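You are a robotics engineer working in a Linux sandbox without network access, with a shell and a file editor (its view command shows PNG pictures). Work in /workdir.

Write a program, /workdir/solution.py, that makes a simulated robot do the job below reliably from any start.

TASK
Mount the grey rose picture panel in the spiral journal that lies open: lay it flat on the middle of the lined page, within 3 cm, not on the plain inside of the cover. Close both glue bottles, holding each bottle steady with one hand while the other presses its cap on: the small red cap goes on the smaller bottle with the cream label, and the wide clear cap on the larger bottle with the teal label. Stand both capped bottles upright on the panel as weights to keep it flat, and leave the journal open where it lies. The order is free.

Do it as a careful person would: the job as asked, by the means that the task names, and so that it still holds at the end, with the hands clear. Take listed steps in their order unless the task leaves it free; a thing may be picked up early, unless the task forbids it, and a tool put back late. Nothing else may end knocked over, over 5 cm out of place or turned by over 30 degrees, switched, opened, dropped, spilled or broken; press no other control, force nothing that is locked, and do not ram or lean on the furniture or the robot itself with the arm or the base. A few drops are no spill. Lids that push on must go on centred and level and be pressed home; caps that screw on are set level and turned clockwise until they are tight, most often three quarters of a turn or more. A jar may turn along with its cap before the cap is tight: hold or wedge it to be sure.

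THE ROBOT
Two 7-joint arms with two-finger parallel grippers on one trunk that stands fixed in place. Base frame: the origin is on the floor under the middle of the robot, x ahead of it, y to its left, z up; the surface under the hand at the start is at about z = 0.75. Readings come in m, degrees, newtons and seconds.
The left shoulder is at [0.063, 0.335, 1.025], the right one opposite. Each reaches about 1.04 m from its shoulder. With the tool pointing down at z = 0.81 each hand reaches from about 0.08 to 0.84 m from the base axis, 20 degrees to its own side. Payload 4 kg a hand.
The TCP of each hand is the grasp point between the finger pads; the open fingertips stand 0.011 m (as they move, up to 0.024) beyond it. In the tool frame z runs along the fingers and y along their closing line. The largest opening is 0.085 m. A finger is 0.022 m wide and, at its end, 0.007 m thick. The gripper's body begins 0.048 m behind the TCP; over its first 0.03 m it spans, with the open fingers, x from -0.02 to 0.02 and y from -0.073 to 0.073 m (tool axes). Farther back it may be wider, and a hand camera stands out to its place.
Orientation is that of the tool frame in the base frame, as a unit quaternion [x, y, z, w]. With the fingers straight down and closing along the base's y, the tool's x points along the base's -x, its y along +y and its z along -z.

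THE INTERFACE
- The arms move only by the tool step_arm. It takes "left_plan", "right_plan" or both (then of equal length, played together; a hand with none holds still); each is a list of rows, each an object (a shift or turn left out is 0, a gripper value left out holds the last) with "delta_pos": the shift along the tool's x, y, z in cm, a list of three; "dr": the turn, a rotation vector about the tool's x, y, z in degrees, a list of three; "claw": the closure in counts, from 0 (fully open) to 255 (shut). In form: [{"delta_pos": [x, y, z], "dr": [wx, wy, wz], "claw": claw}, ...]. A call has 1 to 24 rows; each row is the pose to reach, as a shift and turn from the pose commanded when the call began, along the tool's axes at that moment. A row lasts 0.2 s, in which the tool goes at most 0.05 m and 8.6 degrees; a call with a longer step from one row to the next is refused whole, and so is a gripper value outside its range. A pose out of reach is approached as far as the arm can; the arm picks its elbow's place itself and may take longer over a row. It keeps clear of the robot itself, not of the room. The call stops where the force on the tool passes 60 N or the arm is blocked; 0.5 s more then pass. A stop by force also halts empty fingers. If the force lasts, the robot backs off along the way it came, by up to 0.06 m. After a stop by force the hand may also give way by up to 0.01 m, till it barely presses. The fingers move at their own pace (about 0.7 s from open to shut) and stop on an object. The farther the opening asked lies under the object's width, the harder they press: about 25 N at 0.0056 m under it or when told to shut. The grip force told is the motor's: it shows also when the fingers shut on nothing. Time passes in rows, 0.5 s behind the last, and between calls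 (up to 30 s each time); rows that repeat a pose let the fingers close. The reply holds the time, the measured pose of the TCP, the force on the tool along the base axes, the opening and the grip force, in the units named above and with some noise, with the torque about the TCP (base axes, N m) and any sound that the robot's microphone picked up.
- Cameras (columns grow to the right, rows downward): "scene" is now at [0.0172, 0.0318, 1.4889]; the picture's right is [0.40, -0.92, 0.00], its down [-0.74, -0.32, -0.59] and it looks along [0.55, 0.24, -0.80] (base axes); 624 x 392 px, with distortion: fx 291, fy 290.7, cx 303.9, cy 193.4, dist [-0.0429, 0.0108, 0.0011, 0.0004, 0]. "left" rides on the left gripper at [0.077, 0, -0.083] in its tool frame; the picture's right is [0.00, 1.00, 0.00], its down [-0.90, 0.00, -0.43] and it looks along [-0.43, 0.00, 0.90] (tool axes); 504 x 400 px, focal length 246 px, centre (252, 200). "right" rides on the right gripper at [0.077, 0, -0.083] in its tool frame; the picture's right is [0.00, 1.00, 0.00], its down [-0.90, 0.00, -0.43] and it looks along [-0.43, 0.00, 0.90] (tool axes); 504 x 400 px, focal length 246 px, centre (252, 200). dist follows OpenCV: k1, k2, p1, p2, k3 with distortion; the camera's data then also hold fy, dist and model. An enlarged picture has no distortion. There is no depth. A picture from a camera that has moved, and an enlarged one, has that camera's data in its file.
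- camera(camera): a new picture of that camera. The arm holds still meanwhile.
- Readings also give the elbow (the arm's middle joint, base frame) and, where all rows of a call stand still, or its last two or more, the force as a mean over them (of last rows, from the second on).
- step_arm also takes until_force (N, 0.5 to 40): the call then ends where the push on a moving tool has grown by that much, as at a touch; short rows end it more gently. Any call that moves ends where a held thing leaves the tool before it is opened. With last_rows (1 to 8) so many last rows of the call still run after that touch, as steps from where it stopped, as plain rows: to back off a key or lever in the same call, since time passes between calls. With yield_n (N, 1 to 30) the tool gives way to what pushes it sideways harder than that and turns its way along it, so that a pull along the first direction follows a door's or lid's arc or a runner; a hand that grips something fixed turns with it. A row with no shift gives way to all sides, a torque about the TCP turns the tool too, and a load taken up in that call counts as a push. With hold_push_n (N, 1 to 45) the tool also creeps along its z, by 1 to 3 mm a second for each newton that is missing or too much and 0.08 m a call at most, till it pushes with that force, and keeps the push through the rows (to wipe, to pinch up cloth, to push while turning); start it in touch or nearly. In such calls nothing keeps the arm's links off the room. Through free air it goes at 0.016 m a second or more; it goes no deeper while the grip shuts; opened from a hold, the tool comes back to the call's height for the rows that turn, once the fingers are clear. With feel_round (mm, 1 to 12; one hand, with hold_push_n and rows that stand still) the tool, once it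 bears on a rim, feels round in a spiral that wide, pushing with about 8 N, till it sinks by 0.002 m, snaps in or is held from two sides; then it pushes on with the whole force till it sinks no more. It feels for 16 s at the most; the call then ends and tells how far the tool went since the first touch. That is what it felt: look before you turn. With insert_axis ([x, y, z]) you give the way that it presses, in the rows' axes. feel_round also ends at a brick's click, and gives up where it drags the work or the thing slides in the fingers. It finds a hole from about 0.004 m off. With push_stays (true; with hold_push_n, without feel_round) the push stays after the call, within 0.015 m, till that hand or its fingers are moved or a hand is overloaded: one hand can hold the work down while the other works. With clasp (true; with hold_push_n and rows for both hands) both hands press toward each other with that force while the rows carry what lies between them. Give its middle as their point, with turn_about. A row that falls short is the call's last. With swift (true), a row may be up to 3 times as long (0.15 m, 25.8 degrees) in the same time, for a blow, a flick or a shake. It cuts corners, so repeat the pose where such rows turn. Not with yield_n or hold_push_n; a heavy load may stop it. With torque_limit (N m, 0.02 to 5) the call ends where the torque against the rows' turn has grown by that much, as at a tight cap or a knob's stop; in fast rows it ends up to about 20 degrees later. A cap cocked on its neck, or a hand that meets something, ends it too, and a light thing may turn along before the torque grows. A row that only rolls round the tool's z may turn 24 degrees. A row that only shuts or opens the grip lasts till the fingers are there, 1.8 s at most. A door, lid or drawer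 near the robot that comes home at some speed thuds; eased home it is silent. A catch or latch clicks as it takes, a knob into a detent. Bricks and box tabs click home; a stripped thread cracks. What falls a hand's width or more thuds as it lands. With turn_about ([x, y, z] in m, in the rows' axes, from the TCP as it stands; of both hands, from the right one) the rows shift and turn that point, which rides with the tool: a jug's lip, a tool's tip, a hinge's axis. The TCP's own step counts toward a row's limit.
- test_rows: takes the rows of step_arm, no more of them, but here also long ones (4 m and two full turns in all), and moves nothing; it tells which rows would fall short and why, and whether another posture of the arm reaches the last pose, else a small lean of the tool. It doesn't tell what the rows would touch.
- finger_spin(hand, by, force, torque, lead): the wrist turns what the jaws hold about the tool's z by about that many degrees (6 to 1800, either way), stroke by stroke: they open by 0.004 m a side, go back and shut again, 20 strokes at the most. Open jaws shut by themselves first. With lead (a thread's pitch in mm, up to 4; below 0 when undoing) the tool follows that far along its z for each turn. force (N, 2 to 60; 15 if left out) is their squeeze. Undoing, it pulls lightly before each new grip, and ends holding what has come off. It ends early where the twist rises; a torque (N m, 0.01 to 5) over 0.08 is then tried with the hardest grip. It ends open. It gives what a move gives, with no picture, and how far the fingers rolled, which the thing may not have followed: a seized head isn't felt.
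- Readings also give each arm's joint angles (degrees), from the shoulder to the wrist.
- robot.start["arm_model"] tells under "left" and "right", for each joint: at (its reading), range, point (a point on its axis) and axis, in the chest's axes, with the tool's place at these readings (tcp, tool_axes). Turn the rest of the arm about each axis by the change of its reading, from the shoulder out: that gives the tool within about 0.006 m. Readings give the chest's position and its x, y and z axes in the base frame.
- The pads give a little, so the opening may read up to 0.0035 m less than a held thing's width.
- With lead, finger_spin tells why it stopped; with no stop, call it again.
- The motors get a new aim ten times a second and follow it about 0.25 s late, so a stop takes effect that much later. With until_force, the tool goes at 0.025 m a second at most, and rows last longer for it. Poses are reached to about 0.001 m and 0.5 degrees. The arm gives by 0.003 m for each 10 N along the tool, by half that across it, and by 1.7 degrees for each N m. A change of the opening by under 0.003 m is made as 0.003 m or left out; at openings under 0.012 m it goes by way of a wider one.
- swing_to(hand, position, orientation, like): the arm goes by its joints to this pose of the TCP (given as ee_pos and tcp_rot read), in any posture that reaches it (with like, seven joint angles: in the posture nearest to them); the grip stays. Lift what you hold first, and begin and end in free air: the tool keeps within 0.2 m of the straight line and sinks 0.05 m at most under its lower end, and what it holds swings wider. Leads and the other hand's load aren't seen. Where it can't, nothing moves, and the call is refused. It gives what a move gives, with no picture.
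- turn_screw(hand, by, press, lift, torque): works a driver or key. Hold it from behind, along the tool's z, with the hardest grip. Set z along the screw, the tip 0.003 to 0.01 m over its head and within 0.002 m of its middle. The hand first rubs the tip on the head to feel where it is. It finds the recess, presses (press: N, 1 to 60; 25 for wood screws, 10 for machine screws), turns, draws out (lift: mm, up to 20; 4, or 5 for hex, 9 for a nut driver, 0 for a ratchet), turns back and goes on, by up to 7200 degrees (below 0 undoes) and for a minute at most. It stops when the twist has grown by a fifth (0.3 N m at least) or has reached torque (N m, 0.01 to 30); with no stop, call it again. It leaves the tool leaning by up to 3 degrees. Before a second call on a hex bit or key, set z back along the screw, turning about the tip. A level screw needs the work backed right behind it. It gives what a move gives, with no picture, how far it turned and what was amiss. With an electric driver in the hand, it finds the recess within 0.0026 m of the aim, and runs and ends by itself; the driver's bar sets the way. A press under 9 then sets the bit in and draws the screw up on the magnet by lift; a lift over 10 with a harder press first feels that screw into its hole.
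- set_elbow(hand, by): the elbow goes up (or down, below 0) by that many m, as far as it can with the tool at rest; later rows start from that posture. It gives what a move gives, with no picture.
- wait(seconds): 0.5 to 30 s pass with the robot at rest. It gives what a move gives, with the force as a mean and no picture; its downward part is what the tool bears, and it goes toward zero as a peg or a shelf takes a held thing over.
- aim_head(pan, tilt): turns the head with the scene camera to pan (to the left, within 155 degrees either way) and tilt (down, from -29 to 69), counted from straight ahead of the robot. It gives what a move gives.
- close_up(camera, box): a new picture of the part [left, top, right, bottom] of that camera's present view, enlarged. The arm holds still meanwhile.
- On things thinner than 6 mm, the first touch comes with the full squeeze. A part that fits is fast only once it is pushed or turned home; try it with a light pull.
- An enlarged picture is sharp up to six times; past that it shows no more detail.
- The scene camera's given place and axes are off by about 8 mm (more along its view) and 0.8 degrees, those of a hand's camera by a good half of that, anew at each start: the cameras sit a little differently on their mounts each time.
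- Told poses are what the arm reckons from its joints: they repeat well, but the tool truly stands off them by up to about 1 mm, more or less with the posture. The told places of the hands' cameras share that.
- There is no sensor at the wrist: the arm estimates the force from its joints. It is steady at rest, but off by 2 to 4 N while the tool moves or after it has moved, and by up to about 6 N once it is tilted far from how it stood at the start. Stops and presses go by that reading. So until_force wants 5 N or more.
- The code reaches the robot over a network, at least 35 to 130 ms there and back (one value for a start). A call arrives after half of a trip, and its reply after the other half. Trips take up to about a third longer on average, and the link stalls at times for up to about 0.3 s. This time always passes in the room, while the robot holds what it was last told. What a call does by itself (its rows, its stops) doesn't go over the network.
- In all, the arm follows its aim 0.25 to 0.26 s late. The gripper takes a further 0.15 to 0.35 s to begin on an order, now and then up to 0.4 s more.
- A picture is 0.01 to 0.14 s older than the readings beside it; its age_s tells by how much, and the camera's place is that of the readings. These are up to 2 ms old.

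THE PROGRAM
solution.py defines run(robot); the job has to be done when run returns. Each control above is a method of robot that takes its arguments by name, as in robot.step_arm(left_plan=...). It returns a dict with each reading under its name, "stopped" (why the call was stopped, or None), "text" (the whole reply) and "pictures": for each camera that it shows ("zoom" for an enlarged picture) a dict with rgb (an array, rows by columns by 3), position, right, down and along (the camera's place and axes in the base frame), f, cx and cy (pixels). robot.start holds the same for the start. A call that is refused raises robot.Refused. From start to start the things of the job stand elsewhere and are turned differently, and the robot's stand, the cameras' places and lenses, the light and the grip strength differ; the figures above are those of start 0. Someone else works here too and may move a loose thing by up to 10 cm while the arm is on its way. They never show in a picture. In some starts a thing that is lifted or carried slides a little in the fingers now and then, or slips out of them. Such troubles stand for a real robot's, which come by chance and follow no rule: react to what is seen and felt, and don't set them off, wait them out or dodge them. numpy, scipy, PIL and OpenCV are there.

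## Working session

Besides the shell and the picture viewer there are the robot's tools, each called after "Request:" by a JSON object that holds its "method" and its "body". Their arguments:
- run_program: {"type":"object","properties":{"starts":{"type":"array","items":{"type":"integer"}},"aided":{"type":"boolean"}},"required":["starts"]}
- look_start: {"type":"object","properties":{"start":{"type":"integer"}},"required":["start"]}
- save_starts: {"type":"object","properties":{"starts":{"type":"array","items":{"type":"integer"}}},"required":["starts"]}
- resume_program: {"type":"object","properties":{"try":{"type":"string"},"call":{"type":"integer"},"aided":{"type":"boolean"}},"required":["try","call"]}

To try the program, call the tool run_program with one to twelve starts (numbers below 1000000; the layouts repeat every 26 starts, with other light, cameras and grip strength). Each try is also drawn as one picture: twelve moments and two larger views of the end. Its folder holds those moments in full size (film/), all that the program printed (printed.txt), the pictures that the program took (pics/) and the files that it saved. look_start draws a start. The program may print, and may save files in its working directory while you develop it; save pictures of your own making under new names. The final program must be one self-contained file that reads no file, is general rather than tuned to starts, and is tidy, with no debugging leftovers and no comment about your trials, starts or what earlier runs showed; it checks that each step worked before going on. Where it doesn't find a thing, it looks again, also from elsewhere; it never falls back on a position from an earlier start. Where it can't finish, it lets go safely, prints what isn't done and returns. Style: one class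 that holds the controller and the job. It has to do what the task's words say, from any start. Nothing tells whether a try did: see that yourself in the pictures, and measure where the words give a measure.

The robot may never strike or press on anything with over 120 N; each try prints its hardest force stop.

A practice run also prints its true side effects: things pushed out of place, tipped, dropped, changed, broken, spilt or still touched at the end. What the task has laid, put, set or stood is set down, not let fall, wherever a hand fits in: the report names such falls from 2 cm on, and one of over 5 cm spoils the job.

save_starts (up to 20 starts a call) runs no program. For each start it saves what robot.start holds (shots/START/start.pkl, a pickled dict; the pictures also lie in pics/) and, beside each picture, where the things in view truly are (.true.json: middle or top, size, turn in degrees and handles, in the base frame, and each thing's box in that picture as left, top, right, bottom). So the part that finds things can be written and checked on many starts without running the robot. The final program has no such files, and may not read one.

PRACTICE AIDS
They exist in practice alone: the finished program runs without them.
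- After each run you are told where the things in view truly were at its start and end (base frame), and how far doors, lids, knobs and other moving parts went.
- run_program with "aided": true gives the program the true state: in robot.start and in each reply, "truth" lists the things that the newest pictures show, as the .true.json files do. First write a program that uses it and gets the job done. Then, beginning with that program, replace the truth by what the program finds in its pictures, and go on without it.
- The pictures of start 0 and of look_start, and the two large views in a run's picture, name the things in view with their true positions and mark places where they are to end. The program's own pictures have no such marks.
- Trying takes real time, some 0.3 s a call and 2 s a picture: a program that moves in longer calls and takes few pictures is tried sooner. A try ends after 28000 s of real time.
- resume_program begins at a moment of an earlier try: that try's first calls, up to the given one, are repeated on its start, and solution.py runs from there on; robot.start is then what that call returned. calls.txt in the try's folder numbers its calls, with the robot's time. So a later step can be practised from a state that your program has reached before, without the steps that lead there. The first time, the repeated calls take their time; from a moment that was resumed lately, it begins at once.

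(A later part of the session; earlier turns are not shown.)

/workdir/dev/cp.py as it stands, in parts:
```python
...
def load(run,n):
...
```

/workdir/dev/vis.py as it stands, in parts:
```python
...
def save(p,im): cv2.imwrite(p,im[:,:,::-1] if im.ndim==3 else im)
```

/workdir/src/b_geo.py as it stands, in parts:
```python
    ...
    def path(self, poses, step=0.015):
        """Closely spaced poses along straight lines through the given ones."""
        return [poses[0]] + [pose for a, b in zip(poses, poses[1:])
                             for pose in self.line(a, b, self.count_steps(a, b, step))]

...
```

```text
truly, at the start (base frame, m): rose picture panel middle [0.479, -0.063, 0.751], turned -90.0 degrees; first chipboard page of the brown journal middle [0.41, 0.302, 0.765], turned to -0.0 degrees (shut 0.0, open 180.0); paper glue bottle middle [0.842, 0.072, 0.806], turned -89.0 degrees; tacky glue bottle middle [0.653, 0.118, 0.815], turned -111.0 degrees; second chipboard page of the brown journal middle [0.411, 0.302, 0.762], turned to -0.0 degrees (shut 0.0, open 180.0); third chipboard page of the brown journal middle [0.411, 0.302, 0.76], turned to -0.0 degrees (shut 0.0, open 180.0); fourth chipboard page of the brown journal middle [0.41, 0.302, 0.758], turned to -0.0 degrees (shut 0.0, open 180.0); fifth chipboard page of the brown journal middle [0.411, 0.302, 0.756], turned to -0.0 degrees (shut 0.0, open 180.0); sixth chipboard page of the brown journal middle [0.411, 0.302, 0.753], turned to -0.0 degrees (shut 0.0, open 180.0); brown spiral journal middle [0.412, 0.31, 0.761], turned -102.0 degrees; brown journal cover middle [0.442, 0.451, 0.751], turned to 180.0 degrees (shut 0.0, open 180.0); clear glue cap middle [0.52, 0.15, 0.767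], turned -90.0 degrees; bone folder middle [0.595, -0.083, 0.752], turned 82.0 degrees; pencil middle [0.575, -0.27, 0.754], turned -87.0 degrees; ivory paper rosebud middle [0.706, 0.324, 0.757], turned -12.0 degrees; small pale pink paper rose middle [0.716, 0.299, 0.759], turned 89.0 degrees
truly, at the end (base frame, m): rose picture panel middle [0.41, 0.306, 0.766], turned -102.0 degrees; first chipboard page of the brown journal middle [0.41, 0.302, 0.765], turned to -0.0 degrees (shut 0.0, open 180.0); paper glue bottle middle [0.38, 0.294, 0.823], turned -60.0 degrees; tacky glue bottle middle [0.451, 0.318, 0.832], turned -101.0 degrees; clear glue cap middle [0.451, 0.318, 0.887], turned -65.0 degrees; red nozzle cap middle [0.38, 0.294, 0.873], turned -91.0 degrees; brown journal cover middle [0.442, 0.451, 0.751], turned to 180.0 degrees (shut 0.0, open 180.0); second chipboard page of the brown journal middle [0.411, 0.302, 0.762], turned to -0.0 degrees (shut 0.0, open 180.0); third chipboard page of the brown journal middle [0.411, 0.302, 0.76], turned to -0.0 degrees (shut 0.0, open 180.0); fourth chipboard page of the brown journal middle [0.41, 0.302, 0.758], turned to -0.0 degrees (shut 0.0, open 180.0); fifth chipboard page of the brown journal middle [0.411, 0.302, 0.756], turned to -0.0 degrees (shut 0.0, open 180.0); brown spiral journal middle [0.412, 0.31, 0.761], turned -102.0 degrees; pencil middle [0.575, -0.27, 0.754], turned -87.0 degrees; ivory paper rosebud middle [0.706, 0.324, 0.757], turned -12.0 degrees; gold stud middle [0.651, 0.221, 0.754], turned -90.0 degrees; small pale pink paper rose middle [0.716, 0.299, 0.759], turned 89.0 degrees
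truly, parts that move: first chipboard page of the brown journal turns from 0 (shut) to 180 (open) degrees: -0 at the start, -0 to -0 on the way, -0 at the end; second chipboard page of the brown journal turns from 0 (shut) to 180 (open) degrees: -0 at the start, -0 to -0 on the way, -0 at the end; third chipboard page of the brown journal turns from 0 (shut) to 180 (open) degrees: -0 at the start, -0 to -0 on the way, -0 at the end; fourth chipboard page of the brown journal turns from 0 (shut) to 180 (open) degrees: -0 at the start, -0 to -0 on the way, -0 at the end; fifth chipboard page of the brown journal turns from 0 (shut) to 180 (open) degrees: -0 at the start, -0 to -0 on the way, -0 at the end; sixth chipboard page of the brown journal turns from 0 (shut) to 180 (open) degrees: -0 at the start, -0 to -0 on the way, -0 at the end; brown journal cover turns from 0 (shut) to 180 (open) degrees: 180 at the start, 180 to 180 on the way, 180 at the end; lamp shade turns from -35 (shut) to 20 (open) degrees: 0 at the start, 0 to 0 on the way, 0 at the end
Trouble: the right hand fell short
The job is done.

start 131: the program ran to its end; ended at 450 s after 287 calls; force stops 0; side effects: none; picture: runs/043_start131/film.png
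truly, at the start (base frame, m): rose picture panel middle [0.413, -0.356, 0.751], turned -90.0 degrees; first chipboard page of the brown journal middle [0.41, 0.252, 0.765], turned to -0.0 degrees (shut 0.0, open 180.0); paper glue bottle middle [0.471, -0.006, 0.806], turned 94.0 degrees; tacky glue bottle middle [0.786, -0.007, 0.815], turned 12.0 degrees; clear glue cap middle [0.52, 0.1, 0.767], turned -90.0 degrees; second chipboard page of the brown journal middle [0.411, 0.252, 0.762], turned to -0.0 degrees (shut 0.0, open 180.0); third chipboard page of the brown journal middle [0.411, 0.252, 0.76], turned to -0.0 degrees (shut 0.0, open 180.0); fourth chipboard page of the brown journal middle [0.41, 0.252, 0.758], turned to -0.0 degrees (shut 0.0, open 180.0); fifth chipboard page of the brown journal middle [0.411, 0.252, 0.756], turned to -0.0 degrees (shut 0.0, open 180.0); brown spiral journal middle [0.412, 0.26, 0.761], turned -102.0 degrees; brown journal cover middle [0.442, 0.401, 0.751], turned to 180.0 degrees (shut 0.0, open 180.0); ivory paper rosebud middle [0.706, 0.274, 0.757], turned -12.0 degrees; small pale pink paper rose middle [0.716, 0.249, 0.759], turned 89.0 degrees; pencil middle [0.575, -0.32, 0.754], turned -87.0 degrees; small pale pink paper rose middle [0.728, 0.278, 0.759], turned -120.0 degrees; pale pink paper rosebud middle [0.739, 0.258, 0.758], turned 155.0 degrees
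truly, at the end (base frame, m): rose picture panel middle [0.408, 0.25, 0.766], turned -102.0 degrees; first chipboard page of the brown journal middle [0.41, 0.252, 0.765], turned to -0.0 degrees (shut 0.0, open 180.0); paper glue bottle middle [0.366, 0.232, 0.823], turned 104.0 degrees; tacky glue bottle middle [0.448, 0.261, 0.832], turned 22.0 degrees; clear glue cap middle [0.448, 0.261, 0.887], turned -81.0 degrees; red nozzle cap middle [0.366, 0.232, 0.873], turned -87.0 degrees; brown journal cover middle [0.442, 0.401, 0.751], turned to 180.0 degrees (shut 0.0, open 180.0); second chipboard page of the brown journal middle [0.411, 0.252, 0.762], turned to -0.0 degrees (shut 0.0, open 180.0); pencil middle [0.575, -0.32, 0.754], turned -87.0 degrees; third chipboard page of the brown journal middle [0.411, 0.252, 0.76], turned to -0.0 degrees (shut 0.0, open 180.0); fourth chipboard page of the brown journal middle [0.41, 0.252, 0.758], turned to -0.0 degrees (shut 0.0, open 180.0); fifth chipboard page of the brown journal middle [0.411, 0.252, 0.756], turned to -0.0 degrees (shut 0.0, open 180.0); brown spiral journal middle [0.412, 0.26, 0.761], turned -102.0 degrees; ivory paper rosebud middle [0.706, 0.274, 0.757], turned -12.0 degrees; card sheet middle [0.709, 0.511, 0.752], its own corners [[0.567, 0.618, 0.752], [0.572, 0.398, 0.752], [0.852, 0.404, 0.752], [0.847, 0.624, 0.752]], 100% lying open; small pale pink paper rose middle [0.728, 0.278, 0.759], turned -120.0 degrees
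truly, parts that move: first chipboard page of the brown journal turns from 0 (shut) to 180 (open) degrees: -0 at the start, -0 to -0 on the way, -0 at the end; second chipboard page of the brown journal turns from 0 (shut) to 180 (open) degrees: -0 at the start, -0 to -0 on the way, -0 at the end; third chipboard page of the brown journal turns from 0 (shut) to 180 (open) degrees: -0 at the start, -0 to -0 on the way, -0 at the end; fourth chipboard page of the brown journal turns from 0 (shut) to 180 (open) degrees: -0 at the start, -0 to -0 on the way, -0 at the end; fifth chipboard page of the brown journal turns from 0 (shut) to 180 (open) degrees: -0 at the start, -0 to -0 on the way, -0 at the end; brown journal cover turns from 0 (shut) to 180 (open) degrees: 180 at the start, 180 to 180 on the way, 180 at the end; sixth chipboard page of the brown journal turns from 0 (shut) to 180 (open) degrees: -0 at the start, -0 to -0 on the way, -0 at the end; lamp shade turns from -35 (shut) to 20 (open) degrees: 0 at the start, 0 to 0 on the way, 0 at the end
The job is done.

start 132: the program ran to its end; ended at 387 s after 251 calls; force stops 0; side effects: none; picture: runs/043_start132/film.png
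truly, at the start (base frame, m): rose picture panel middle [0.351, -0.224, 0.751], turned -90.0 degrees; first chipboard page of the brown journal middle [0.41, 0.252, 0.765], turned to -0.0 degrees (shut 0.0, open 180.0); paper glue bottle middle [0.836, 0.084, 0.806], turned 103.0 degrees; tacky glue bottle middle [0.55, -0.05, 0.815], turned 179.0 degrees; bone folder middle [0.595, -0.133, 0.752], turned 82.0 degrees; pencil middle [0.575, -0.32, 0.754], turned -87.0 degrees; second chipboard page of the brown journal middle [0.411, 0.252, 0.762], turned to -0.0 degrees (shut 0.0, open 180.0); eraser middle [0.7, -0.135, 0.756], turned -70.0 degrees; third chipboard page of the brown journal middle [0.411, 0.252, 0.76], turned to -0.0 degrees (shut 0.0, open 180.0); fourth chipboard page of the brown journal middle [0.41, 0.252, 0.758], turned to -0.0 degrees (shut 0.0, open 180.0); fifth chipboard page of the brown journal middle [0.411, 0.252, 0.756], turned to -0.0 degrees (shut 0.0, open 180.0); brown spiral journal middle [0.412, 0.26, 0.761], turned -102.0 degrees; clear glue cap middle [0.52, 0.1, 0.767], turned -90.0 degrees; brown journal cover middle [0.442, 0.401, 0.751], turned to 180.0 degrees (shut 0.0, open 180.0); hot glue gun middle [0.854, -0.216, 0.77], turned 90.0 degrees; glue gun trigger middle [0.849, -0.212, 0.77], slid to -0.0 (shut 0.0, open 0.012)
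truly, at the end (base frame, m): rose picture panel middle [0.406, 0.258, 0.766], turned -103.0 degrees; first chipboard page of the brown journal middle [0.41, 0.252, 0.765], turned to -0.0 degrees (shut 0.0, open 180.0); paper glue bottle middle [0.362, 0.24, 0.823], turned 125.0 degrees; tacky glue bottle middle [0.446, 0.267, 0.832], turned 179.0 degrees; clear glue cap middle [0.446, 0.267, 0.887], turned -67.0 degrees; red nozzle cap middle [0.362, 0.24, 0.873], turned -93.0 degrees; brown journal cover middle [0.442, 0.401, 0.751], turned to 180.0 degrees (shut 0.0, open 180.0); second chipboard page of the brown journal middle [0.411, 0.252, 0.762], turned to -0.0 degrees (shut 0.0, open 180.0); third chipboard page of the brown journal middle [0.411, 0.252, 0.76], turned to -0.0 degrees (shut 0.0, open 180.0); pencil middle [0.575, -0.32, 0.754], turned -87.0 degrees; fourth chipboard page of the brown journal middle [0.41, 0.252, 0.758], turned to -0.0 degrees (shut 0.0, open 180.0); fifth chipboard page of the brown journal middle [0.411, 0.252, 0.756], turned to -0.0 degrees (shut 0.0, open 180.0); brown spiral journal middle [0.412, 0.26, 0.761], turned -102.0 degrees; ivory paper rosebud middle [0.706, 0.274, 0.757], turned -12.0 degrees; card sheet middle [0.709, 0.511, 0.752], its own corners [[0.567, 0.618, 0.752], [0.572, 0.398, 0.752], [0.852, 0.404, 0.752], [0.847, 0.624, 0.752]], 100% lying open; small pale pink paper rose middle [0.728, 0.278, 0.759], turned -120.0 degrees
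truly, parts that move: first chipboard page of the brown journal turns from 0 (shut) to 180 (open) degrees: -0 at the start, -0 to -0 on the way, -0 at the end; second chipboard page of the brown journal turns from 0 (shut) to 180 (open) degrees: -0 at the start, -0 to -0 on the way, -0 at the end; third chipboard page of the brown journal turns from 0 (shut) to 180 (open) degrees: -0 at the start, -0 to -0 on the way, -0 at the end; fourth chipboard page of the brown journal turns from 0 (shut) to 180 (open) degrees: -0 at the start, -0 to -0 on the way, -0 at the end; fifth chipboard page of the brown journal turns from 0 (shut) to 180 (open) degrees: -0 at the start, -0 to -0 on the way, -0 at the end; brown journal cover turns from 0 (shut) to 180 (open) degrees: 180 at the start, 180 to 180 on the way, 180 at the end; glue gun trigger slides from 0 (shut) to 12 (open) mm: -0 at the start, -0 to -0 on the way, -0 at the end; sixth chipboard page of the brown journal turns from 0 (shut) to 180 (open) degrees: -0 at the start, -0 to -0 on the way, -0 at the end
The job is done.

start 133: the program ran to its end; ended at 487 s after 299 calls; force stops 0; side effects: none; picture: runs/043_start133/film.png
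truly, at the start (base frame, m): rose picture panel middle [0.282, -0.124, 0.751], turned -90.0 degrees; first chipboard page of the brown journal middle [0.36, 0.302, 0.765], turned to -0.0 degrees (shut 0.0, open 180.0); paper glue bottle middle [0.439, 0.07, 0.806], turned -138.0 degrees; tacky glue bottle middle [0.482, -0.054, 0.815], turned -106.0 degrees; bone folder middle [0.545, -0.083, 0.752], turned 82.0 degrees; pencil middle [0.525, -0.27, 0.754], turned -87.0 degrees; clear glue cap middle [0.47, 0.15, 0.767], turned -90.0 degrees; second chipboard page of the brown journal middle [0.36, 0.302, 0.762], turned to -0.0 degrees (shut 0.0, open 180.0); eraser middle [0.65, -0.085, 0.756], turned -70.0 degrees; third chipboard page of the brown journal middle [0.361, 0.302, 0.76], turned to -0.0 degrees (shut 0.0, open 180.0); fourth chipboard page of the brown journal middle [0.36, 0.302, 0.758], turned to -0.0 degrees (shut 0.0, open 180.0); fifth chipboard page of the brown journal middle [0.36, 0.302, 0.756], turned to -0.0 degrees (shut 0.0, open 180.0); sixth chipboard page of the brown journal middle [0.361, 0.302, 0.753], turned to -0.0 degrees (shut 0.0, open 180.0); brown spiral journal middle [0.362, 0.31, 0.761], turned -102.0 degrees; small pale pink paper rose middle [0.666, 0.299, 0.759], turned 89.0 degrees; brown journal cover middle [0.392, 0.451, 0.751], turned to 180.0 degrees (shut 0.0, open 180.0)
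truly, at the end (base frame, m): rose picture panel middle [0.358, 0.302, 0.766], turned -102.0 degrees; first chipboard page of the brown journal middle [0.36, 0.302, 0.765], turned to -0.0 degrees (shut 0.0, open 180.0); paper glue bottle middle [0.317, 0.287, 0.823], turned -158.0 degrees; tacky glue bottle middle [0.397, 0.314, 0.832], turned -130.0 degrees; clear glue cap middle [0.397, 0.314, 0.887], turned -64.0 degrees; red nozzle cap middle [0.317, 0.287, 0.873], turned -95.0 degrees; brown journal cover middle [0.392, 0.451, 0.751], turned to 180.0 degrees (shut 0.0, open 180.0); second chipboard page of the brown journal middle [0.36, 0.302, 0.762], turned to -0.0 degrees (shut 0.0, open 180.0); third chipboard page of the brown journal middle [0.361, 0.302, 0.76], turned to -0.0 degrees (shut 0.0, open 180.0); fourth chipboard page of the brown journal middle [0.36, 0.302, 0.758], turned to -0.0 degrees (shut 0.0, open 180.0); fifth chipboard page of the brown journal middle [0.36, 0.302, 0.756], turned to -0.0 degrees (shut 0.0, open 180.0); brown spiral journal middle [0.362, 0.31, 0.761], turned -102.0 degrees; pencil middle [0.525, -0.27, 0.754], turned -87.0 degrees; ivory paper rosebud middle [0.656, 0.324, 0.757], turned -12.0 degrees; small pale pink paper rose middle [0.666, 0.299, 0.759], turned 89.0 degrees; small pale pink paper rose middle [0.678, 0.328, 0.759], turned -120.0 degrees
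truly, parts that move: first chipboard page of the brown journal turns from 0 (shut) to 180 (open) degrees: -0 at the start, -0 to -0 on the way, -0 at the end; second chipboard page of the brown journal turns from 0 (shut) to 180 (open) degrees: -0 at the start, -0 to -0 on the way, -0 at the end; third chipboard page of the brown journal turns from 0 (shut) to 180 (open) degrees: -0 at the start, -0 to -0 on the way, -0 at the end; fourth chipboard page of the brown journal turns from 0 (shut) to 180 (open) degrees: -0 at the start, -0 to -0 on the way, -0 at the end; fifth chipboard page of the brown journal turns from 0 (shut) to 180 (open) degrees: -0 at the start, -0 to -0 on the way, -0 at the end; sixth chipboard page of the brown journal turns from 0 (shut) to 180 (open) degrees: -0 at the start, -0 to -0 on the way, -0 at the end; brown journal cover turns from 0 (shut) to 180 (open) degrees: 180 at the start, 180 to 180 on the way, 180 at the end; lamp shade turns from -35 (shut) to 20 (open) degrees: 0 at the start, 0 to 0 on the way, 0 at the end
The job is done.
```

View /workdir/runs/043_start128/film.png

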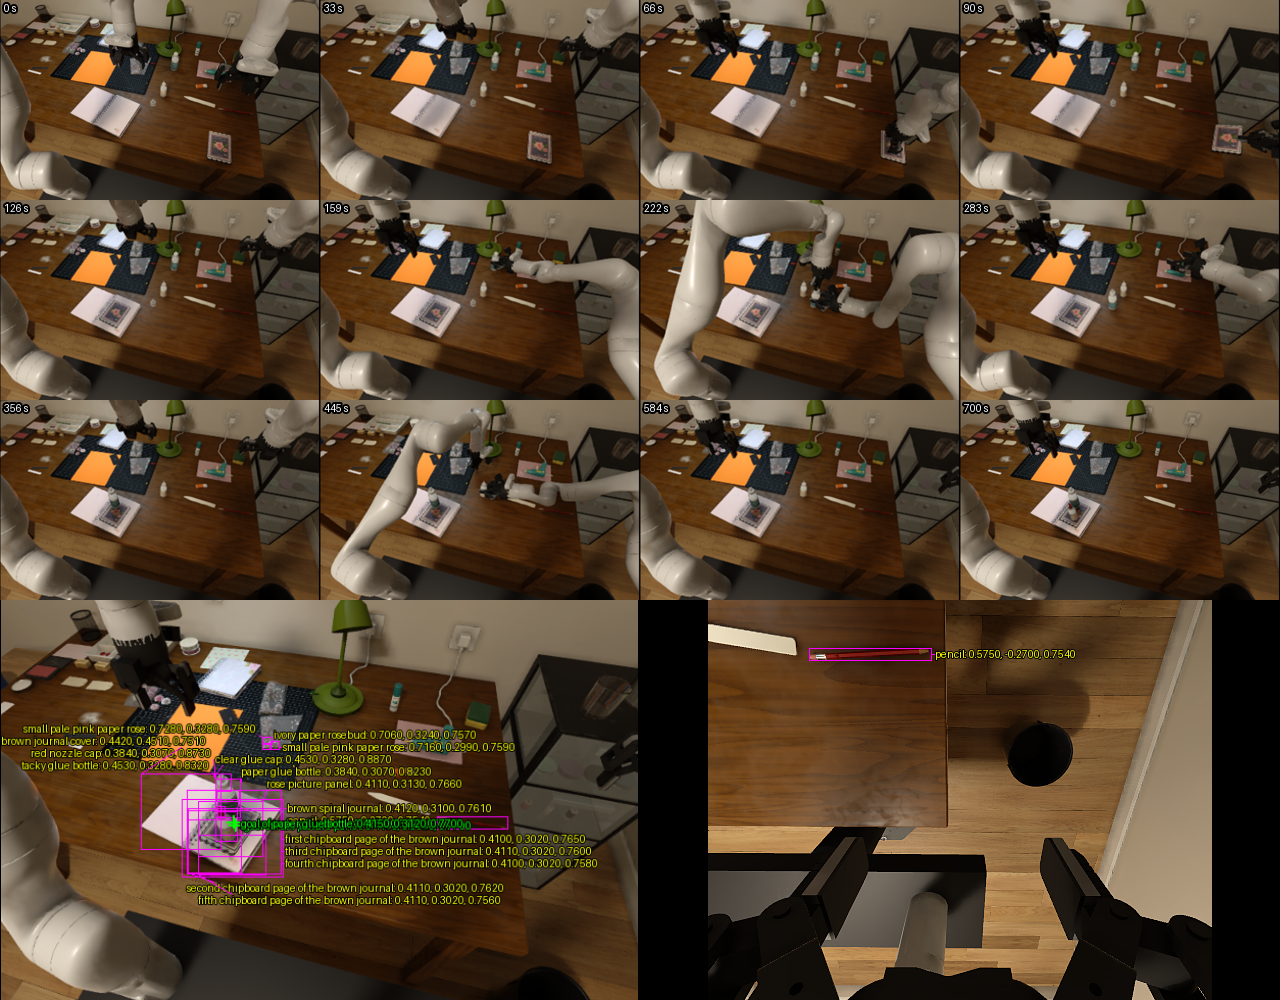

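```bash
cd /workdir && ls runs/043_start128 runs/043_start128/film && cmp solution.py final_043.py && echo same
```

```text
runs/043_start128:
calls.txt
film
film.png
pics
printed.txt
solution.py

runs/043_start128/film:
00_0s.png
01_33s.png
02_66s.png
03_90s.png
04_126s.png
05_159s.png
06_222s.png
07_283s.png
08_356s.png
09_445s.png
10_584s.png
11_700s.png
same
```

```bash
cd /workdir && for s in 122 128; do ls runs/043_start$s/pics | tail -8; done; python3 - <<'E'
import glob,os
from PIL import Image, ImageDraw
ims=[]
for s in range(122,134):
    fs=sorted(glob.glob(f'runs/043_start{s}/pics/*zoom*.png'))
    ims.append((s,fs[-3:] ))
    print(s,[os.path.basename(f) for f in fs[-3:]], Image.open(fs[-1]).size)
W=Image.new('RGB',(4*400,3*330))
for k,(s,fs) in enumerate(ims):
    im=Image.open(fs[-1]).convert('RGB'); im.thumbnail((400,330))
    ImageDraw.Draw(im).text((4,4),str(s),fill=(255,255,0))
    W.paste(im,((k%4)*400,(k//4)*330))
W.save('dev/ends_043.png')
E
```

```text
293_left.json
293_left.png
294_right.json
294_right.png
296_left.json
296_left.png
297_right.json
297_right.png
472_left.json
472_left.png
473_right.json
473_right.png
475_left.json
475_left.png
476_right.json
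476_right.png
122 ['244_zoom.png', '247_zoom.png', '258_zoom.png'] (504, 400)
123 ['310_zoom.png', '312_zoom.png', '324_zoom.png'] (504, 400)
124 ['248_zoom.png', '250_zoom.png', '262_zoom.png'] (504, 400)
125 ['325_zoom.png', '369_zoom.png', '371_zoom.png'] (504, 400)
126 ['307_zoom.png', '309_zoom.png', '321_zoom.png'] (504, 400)
127 ['375_zoom.png', '377_zoom.png', '388_zoom.png'] (504, 400)
128 ['426_zoom.png', '428_zoom.png', '438_zoom.png'] (504, 400)
129 ['264_zoom.png', '266_zoom.png', '278_zoom.png'] (504, 400)
130 ['262_zoom.png', '314_zoom.png', '317_zoom.png'] (504, 400)
131 ['273_zoom.png', '275_zoom.png', '286_zoom.png'] (504, 400)
132 ['230_zoom.png', '232_zoom.png', '244_zoom.png'] (504, 400)
133 ['287_zoom.png', '289_zoom.png', '301_zoom.png'] (504, 400)
```

View /workdir/dev/ends_043.png

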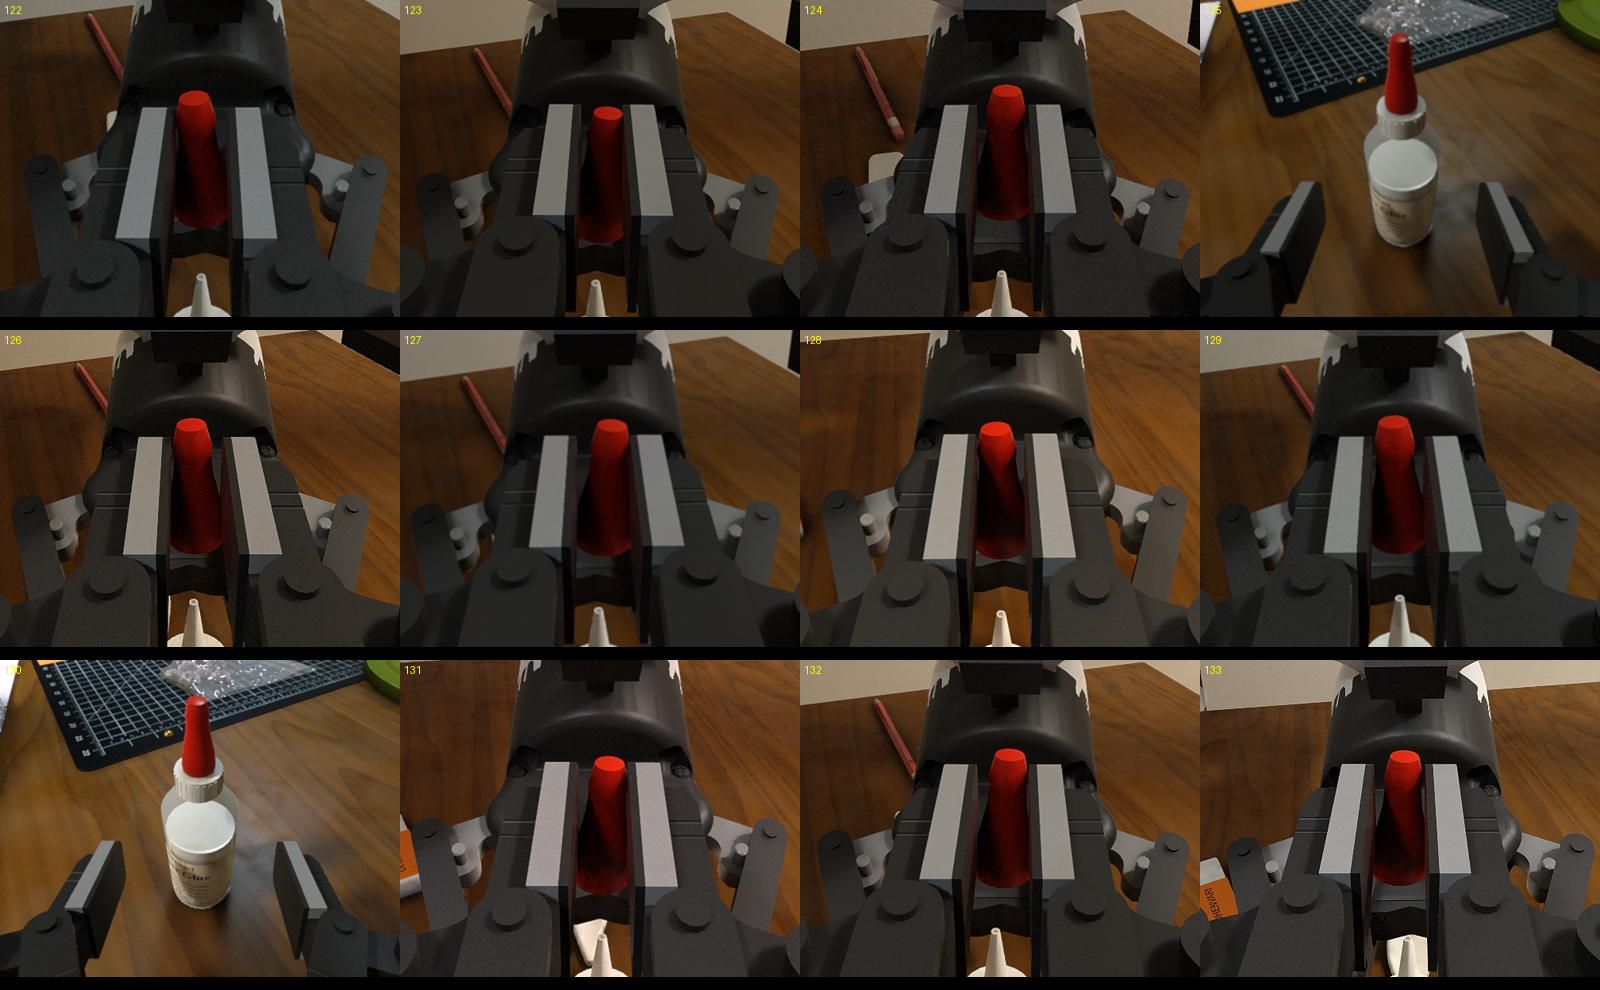

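```bash
cd /workdir && python3 - <<'E'
import glob,os,json
import numpy as np
from PIL import Image, ImageDraw
page={122:(.41,.202),123:(.41,.252),124:(.41,.252),125:(.36,.302),126:(.36,.252),127:(.41,.252),128:(.41,.302),129:(.36,.252),130:(.41,.302),131:(.41,.252),132:(.41,.252),133:(.36,.302)}
W=Image.new('RGB',(4*400,3*400))
for k,s in enumerate(range(122,134)):
    fs=sorted(glob.glob(f'runs/043_start{s}/pics/*.png'))[-8:]
    best=None
    for f in fs:
        j=json.load(open(f[:-4]+'.json'))
        try:
            P=np.array([*page[s],0.81])-np.array(j['position'])
        except KeyError:
            print(j.keys()); raise
        z=P@np.array(j['along']); u=j['cx']+j['f']*(P@np.array(j['right']))/z; v=j['cy']+j['f']*(P@np.array(j['down']))/z
        im=Image.open(f)
        r=0.13*j['f']/z
        if z>0 and r*.7<u<im.size[0]-r*.7 and r*.7<v<im.size[1]-r*.7:
            if best is None or r>best[0]: best=(r,f,u,v)
    r,f,u,v=best
    print(s,os.path.basename(f),round(r))
    im=Image.open(f).convert('RGB').crop((int(u-r),int(v-r),int(u+r),int(v+r))).resize((400,400),Image.LANCZOS)
    ImageDraw.Draw(im).text((4,4),str(s),fill=(255,255,0))
    W.paste(im,((k%4)*400,(k//4)*400))
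W.save('dev/ends_043b.png')
E
```

```text
122 290_left.png 91
123 355_left.png 91
124 295_left.png 91
125 410_left.png 86
126 353_left.png 86
127 421_left.png 92
128 469_left.png 92
129 311_left.png 87
130 341_left.png 91
131 317_left.png 92
132 277_left.png 92
133 332_left.png 86
```

View /workdir/dev/ends_043b.png

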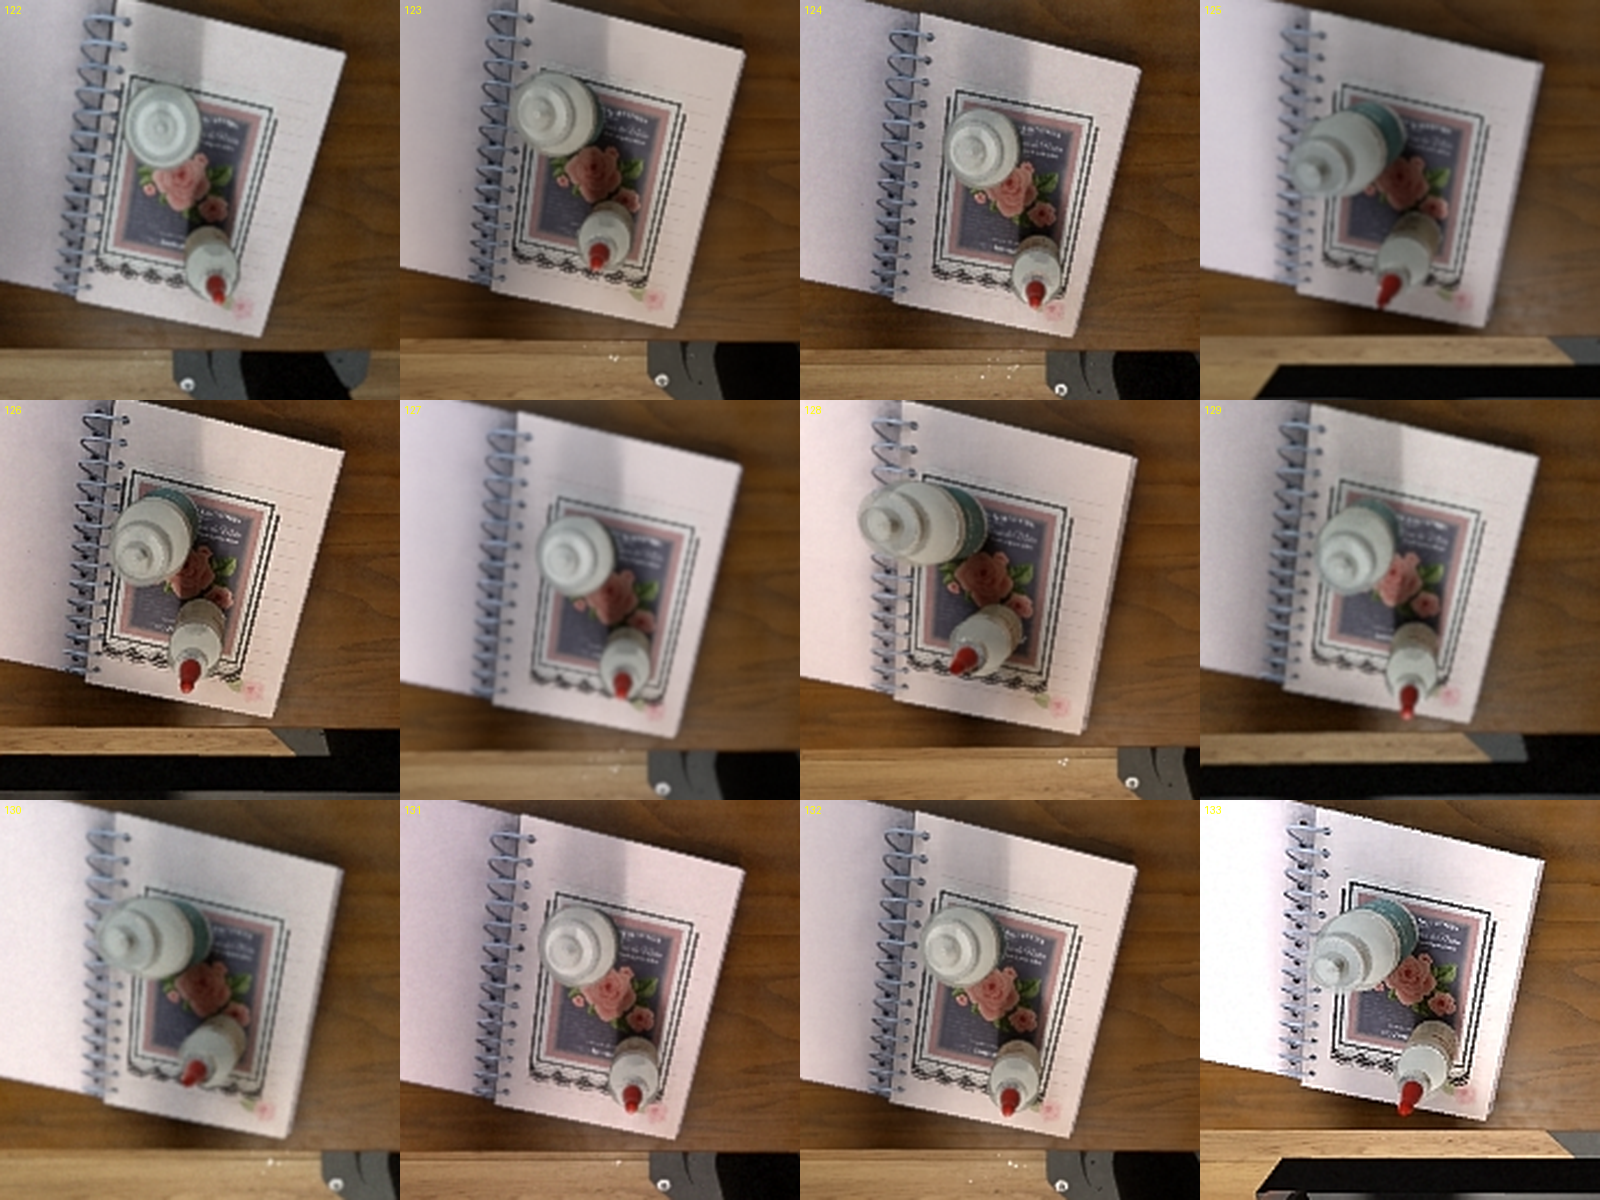

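Request:
{"method": "run_program", "body": {"starts": [134,135,136,137,138,139,140,141,142,143,144,145]}}

```text
start 134: the program ran to its end; ended at 457 s after 283 calls; force stops 0; side effects: none; picture: runs/044_start134/film.png
truly, at the start (base frame, m): rose picture panel middle [0.498, -0.148, 0.751], turned -90.0 degrees; first chipboard page of the brown journal middle [0.41, 0.252, 0.765], turned to -0.0 degrees (shut 0.0, open 180.0); paper glue bottle middle [0.433, 0.026, 0.806], turned 30.0 degrees; tacky glue bottle middle [0.604, 0.11, 0.815], turned 9.0 degrees; second chipboard page of the brown journal middle [0.411, 0.252, 0.762], turned to -0.0 degrees (shut 0.0, open 180.0); third chipboard page of the brown journal middle [0.411, 0.252, 0.76], turned to -0.0 degrees (shut 0.0, open 180.0); fourth chipboard page of the brown journal middle [0.41, 0.252, 0.758], turned to -0.0 degrees (shut 0.0, open 180.0); fifth chipboard page of the brown journal middle [0.411, 0.252, 0.756], turned to -0.0 degrees (shut 0.0, open 180.0); sixth chipboard page of the brown journal middle [0.411, 0.252, 0.753], turned to -0.0 degrees (shut 0.0, open 180.0); brown spiral journal middle [0.412, 0.26, 0.761], turned -102.0 degrees; clear glue cap middle [0.52, 0.1, 0.767], turned -90.0 degrees; brown journal cover middle [0.442, 0.401, 0.751], turned to 180.0 degrees (shut 0.0, open 180.0); ivory paper rosebud middle [0.706, 0.274, 0.757], turned -12.0 degrees; bone folder middle [0.595, -0.133, 0.752], turned 82.0 degrees; small pale pink paper rose middle [0.716, 0.249, 0.759], turned 89.0 degrees; small pale pink paper rose middle [0.728, 0.278, 0.759], turned -120.0 degrees
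truly, at the end (base frame, m): rose picture panel middle [0.407, 0.246, 0.766], turned -102.0 degrees; first chipboard page of the brown journal middle [0.41, 0.252, 0.765], turned to -0.0 degrees (shut 0.0, open 180.0); paper glue bottle middle [0.365, 0.228, 0.823], turned 31.0 degrees; tacky glue bottle middle [0.448, 0.257, 0.832], turned 40.0 degrees; clear glue cap middle [0.448, 0.257, 0.887], turned -66.0 degrees; red nozzle cap middle [0.365, 0.228, 0.873], turned -94.0 degrees; brown journal cover middle [0.442, 0.401, 0.751], turned to 180.0 degrees (shut 0.0, open 180.0); second chipboard page of the brown journal middle [0.411, 0.252, 0.762], turned to -0.0 degrees (shut 0.0, open 180.0); third chipboard page of the brown journal middle [0.411, 0.252, 0.76], turned to -0.0 degrees (shut 0.0, open 180.0); pencil middle [0.575, -0.32, 0.754], turned -87.0 degrees; fourth chipboard page of the brown journal middle [0.41, 0.252, 0.758], turned to -0.0 degrees (shut 0.0, open 180.0); fifth chipboard page of the brown journal middle [0.411, 0.252, 0.756], turned to -0.0 degrees (shut 0.0, open 180.0); brown spiral journal middle [0.412, 0.26, 0.761], turned -102.0 degrees; ivory paper rosebud middle [0.706, 0.274, 0.757], turned -12.0 degrees; card sheet middle [0.709, 0.511, 0.752], its own corners [[0.567, 0.618, 0.752], [0.572, 0.398, 0.752], [0.852, 0.404, 0.752], [0.847, 0.624, 0.752]], 100% lying open; small pale pink paper rose middle [0.728, 0.278, 0.759], turned -120.0 degrees
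truly, parts that move: first chipboard page of the brown journal turns from 0 (shut) to 180 (open) degrees: -0 at the start, -0 to -0 on the way, -0 at the end; second chipboard page of the brown journal turns from 0 (shut) to 180 (open) degrees: -0 at the start, -0 to -0 on the way, -0 at the end; third chipboard page of the brown journal turns from 0 (shut) to 180 (open) degrees: -0 at the start, -0 to -0 on the way, -0 at the end; fourth chipboard page of the brown journal turns from 0 (shut) to 180 (open) degrees: -0 at the start, -0 to -0 on the way, -0 at the end; fifth chipboard page of the brown journal turns from 0 (shut) to 180 (open) degrees: -0 at the start, -0 to -0 on the way, -0 at the end; sixth chipboard page of the brown journal turns from 0 (shut) to 180 (open) degrees: -0 at the start, -0 to -0 on the way, -0 at the end; brown journal cover turns from 0 (shut) to 180 (open) degrees: 180 at the start, 180 to 180 on the way, 180 at the end; lamp shade turns from -35 (shut) to 20 (open) degrees: 0 at the start, 0 to 0 on the way, 0 at the end
The job is done.

start 135: the program ran to its end; ended at 429 s after 262 calls; force stops 0; side effects: none; picture: runs/044_start135/film.png
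truly, at the start (base frame, m): rose picture panel middle [0.416, -0.017, 0.751], turned -90.0 degrees; first chipboard page of the brown journal middle [0.46, 0.302, 0.765], turned to -0.0 degrees (shut 0.0, open 180.0); paper glue bottle middle [0.571, -0.055, 0.806], turned -49.0 degrees; tacky glue bottle middle [0.788, 0.086, 0.815], turned 56.0 degrees; bone folder middle [0.645, -0.083, 0.752], turned 82.0 degrees; pencil middle [0.625, -0.27, 0.754], turned -87.0 degrees; clear glue cap middle [0.57, 0.15, 0.767], turned -90.0 degrees; second chipboard page of the brown journal middle [0.461, 0.302, 0.762], turned to -0.0 degrees (shut 0.0, open 180.0); third chipboard page of the brown journal middle [0.461, 0.302, 0.76], turned to -0.0 degrees (shut 0.0, open 180.0); fourth chipboard page of the brown journal middle [0.46, 0.302, 0.758], turned to -0.0 degrees (shut 0.0, open 180.0); fifth chipboard page of the brown journal middle [0.461, 0.302, 0.756], turned to -0.0 degrees (shut 0.0, open 180.0); brown spiral journal middle [0.462, 0.31, 0.761], turned -102.0 degrees; eraser middle [0.75, -0.085, 0.756], turned -70.0 degrees; brown journal cover middle [0.492, 0.451, 0.751], turned to 180.0 degrees (shut 0.0, open 180.0); small pale pink paper rose middle [0.766, 0.299, 0.759], turned 89.0 degrees; ivory paper rosebud middle [0.756, 0.324, 0.757], turned -12.0 degrees
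truly, at the end (base frame, m): rose picture panel middle [0.46, 0.309, 0.766], turned -102.0 degrees; first chipboard page of the brown journal middle [0.46, 0.302, 0.765], turned to -0.0 degrees (shut 0.0, open 180.0); paper glue bottle middle [0.431, 0.297, 0.823], turned -44.0 degrees; tacky glue bottle middle [0.503, 0.321, 0.832], turned 62.0 degrees; clear glue cap middle [0.503, 0.321, 0.887], turned -73.0 degrees; red nozzle cap middle [0.431, 0.297, 0.873], turned -104.0 degrees; second chipboard page of the brown journal middle [0.461, 0.302, 0.762], turned to -0.0 degrees (shut 0.0, open 180.0); third chipboard page of the brown journal middle [0.461, 0.302, 0.76], turned to -0.0 degrees (shut 0.0, open 180.0); brown journal cover middle [0.492, 0.451, 0.751], turned to 180.0 degrees (shut 0.0, open 180.0); fourth chipboard page of the brown journal middle [0.46, 0.302, 0.758], turned to -0.0 degrees (shut 0.0, open 180.0); fifth chipboard page of the brown journal middle [0.461, 0.302, 0.756], turned to -0.0 degrees (shut 0.0, open 180.0); brown spiral journal middle [0.462, 0.31, 0.761], turned -102.0 degrees; pencil middle [0.625, -0.27, 0.754], turned -87.0 degrees; ivory paper rosebud middle [0.756, 0.324, 0.757], turned -12.0 degrees
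truly, parts that move: first chipboard page of the brown journal turns from 0 (shut) to 180 (open) degrees: -0 at the start, -0 to -0 on the way, -0 at the end; second chipboard page of the brown journal turns from 0 (shut) to 180 (open) degrees: -0 at the start, -0 to -0 on the way, -0 at the end; third chipboard page of the brown journal turns from 0 (shut) to 180 (open) degrees: -0 at the start, -0 to -0 on the way, -0 at the end; fourth chipboard page of the brown journal turns from 0 (shut) to 180 (open) degrees: -0 at the start, -0 to -0 on the way, -0 at the end; fifth chipboard page of the brown journal turns from 0 (shut) to 180 (open) degrees: -0 at the start, -0 to -0 on the way, -0 at the end; brown journal cover turns from 0 (shut) to 180 (open) degrees: 180 at the start, 180 to 180 on the way, 180 at the end; sixth chipboard page of the brown journal turns from 0 (shut) to 180 (open) degrees: -0 at the start, -0 to -0 on the way, -0 at the end; glue gun switch slides from 0 (shut) to 7 (open) mm: 0 at the start, 0 to 0 on the way, 0 at the end
The job is done.

start 136: the program ran to its end; ended at 409 s after 267 calls; force stops 0; side effects: none; picture: runs/044_start136/film.png
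truly, at the start (base frame, m): rose picture panel middle [0.449, -0.083, 0.751], turned -90.0 degrees; first chipboard page of the brown journal middle [0.41, 0.302, 0.765], turned to -0.0 degrees (shut 0.0, open 180.0); paper glue bottle middle [0.79, -0.012, 0.806], turned 32.0 degrees; tacky glue bottle middle [0.809, 0.139, 0.815], turned 100.0 degrees; bone folder middle [0.595, -0.083, 0.752], turned 82.0 degrees; pencil middle [0.575, -0.27, 0.754], turned -87.0 degrees; eraser middle [0.7, -0.085, 0.756], turned -70.0 degrees; second chipboard page of the brown journal middle [0.411, 0.302, 0.762], turned to -0.0 degrees (shut 0.0, open 180.0); fourth chipboard page of the brown journal middle [0.41, 0.302, 0.758], turned to -0.0 degrees (shut 0.0, open 180.0); brown spiral journal middle [0.412, 0.31, 0.761], turned -102.0 degrees; clear glue cap middle [0.52, 0.15, 0.767], turned -90.0 degrees; brown journal cover middle [0.442, 0.451, 0.751], turned to 180.0 degrees (shut 0.0, open 180.0); ivory paper rosebud middle [0.706, 0.324, 0.757], turned -12.0 degrees; small pale pink paper rose middle [0.716, 0.299, 0.759], turned 89.0 degrees; small pale pink paper rose middle [0.728, 0.328, 0.759], turned -120.0 degrees; pale pink paper rosebud middle [0.739, 0.308, 0.758], turned 155.0 degrees
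truly, at the end (base frame, m): rose picture panel middle [0.407, 0.306, 0.766], turned -102.0 degrees; first chipboard page of the brown journal middle [0.41, 0.302, 0.765], turned to -0.0 degrees (shut 0.0, open 180.0); paper glue bottle middle [0.375, 0.295, 0.823], turned 42.0 degrees; tacky glue bottle middle [0.446, 0.319, 0.832], turned 140.0 degrees; clear glue cap middle [0.446, 0.319, 0.887], turned -81.0 degrees; red nozzle cap middle [0.375, 0.295, 0.873], turned -115.0 degrees; brown journal cover middle [0.442, 0.451, 0.751], turned to 180.0 degrees (shut 0.0, open 180.0); second chipboard page of the brown journal middle [0.411, 0.302, 0.762], turned to -0.0 degrees (shut 0.0, open 180.0); fourth chipboard page of the brown journal middle [0.41, 0.302, 0.758], turned to -0.0 degrees (shut 0.0, open 180.0); fifth chipboard page of the brown journal middle [0.411, 0.302, 0.756], turned to -0.0 degrees (shut 0.0, open 180.0); brown spiral journal middle [0.412, 0.31, 0.761], turned -102.0 degrees; pencil middle [0.575, -0.27, 0.754], turned -87.0 degrees; ivory paper rosebud middle [0.706, 0.324, 0.757], turned -12.0 degrees; small pale pink paper rose middle [0.716, 0.299, 0.759], turned 89.0 degrees; small pale pink paper rose middle [0.728, 0.328, 0.759], turned -120.0 degrees; small pale pink paper rose middle [0.747, 0.338, 0.764], turned 119.0 degrees
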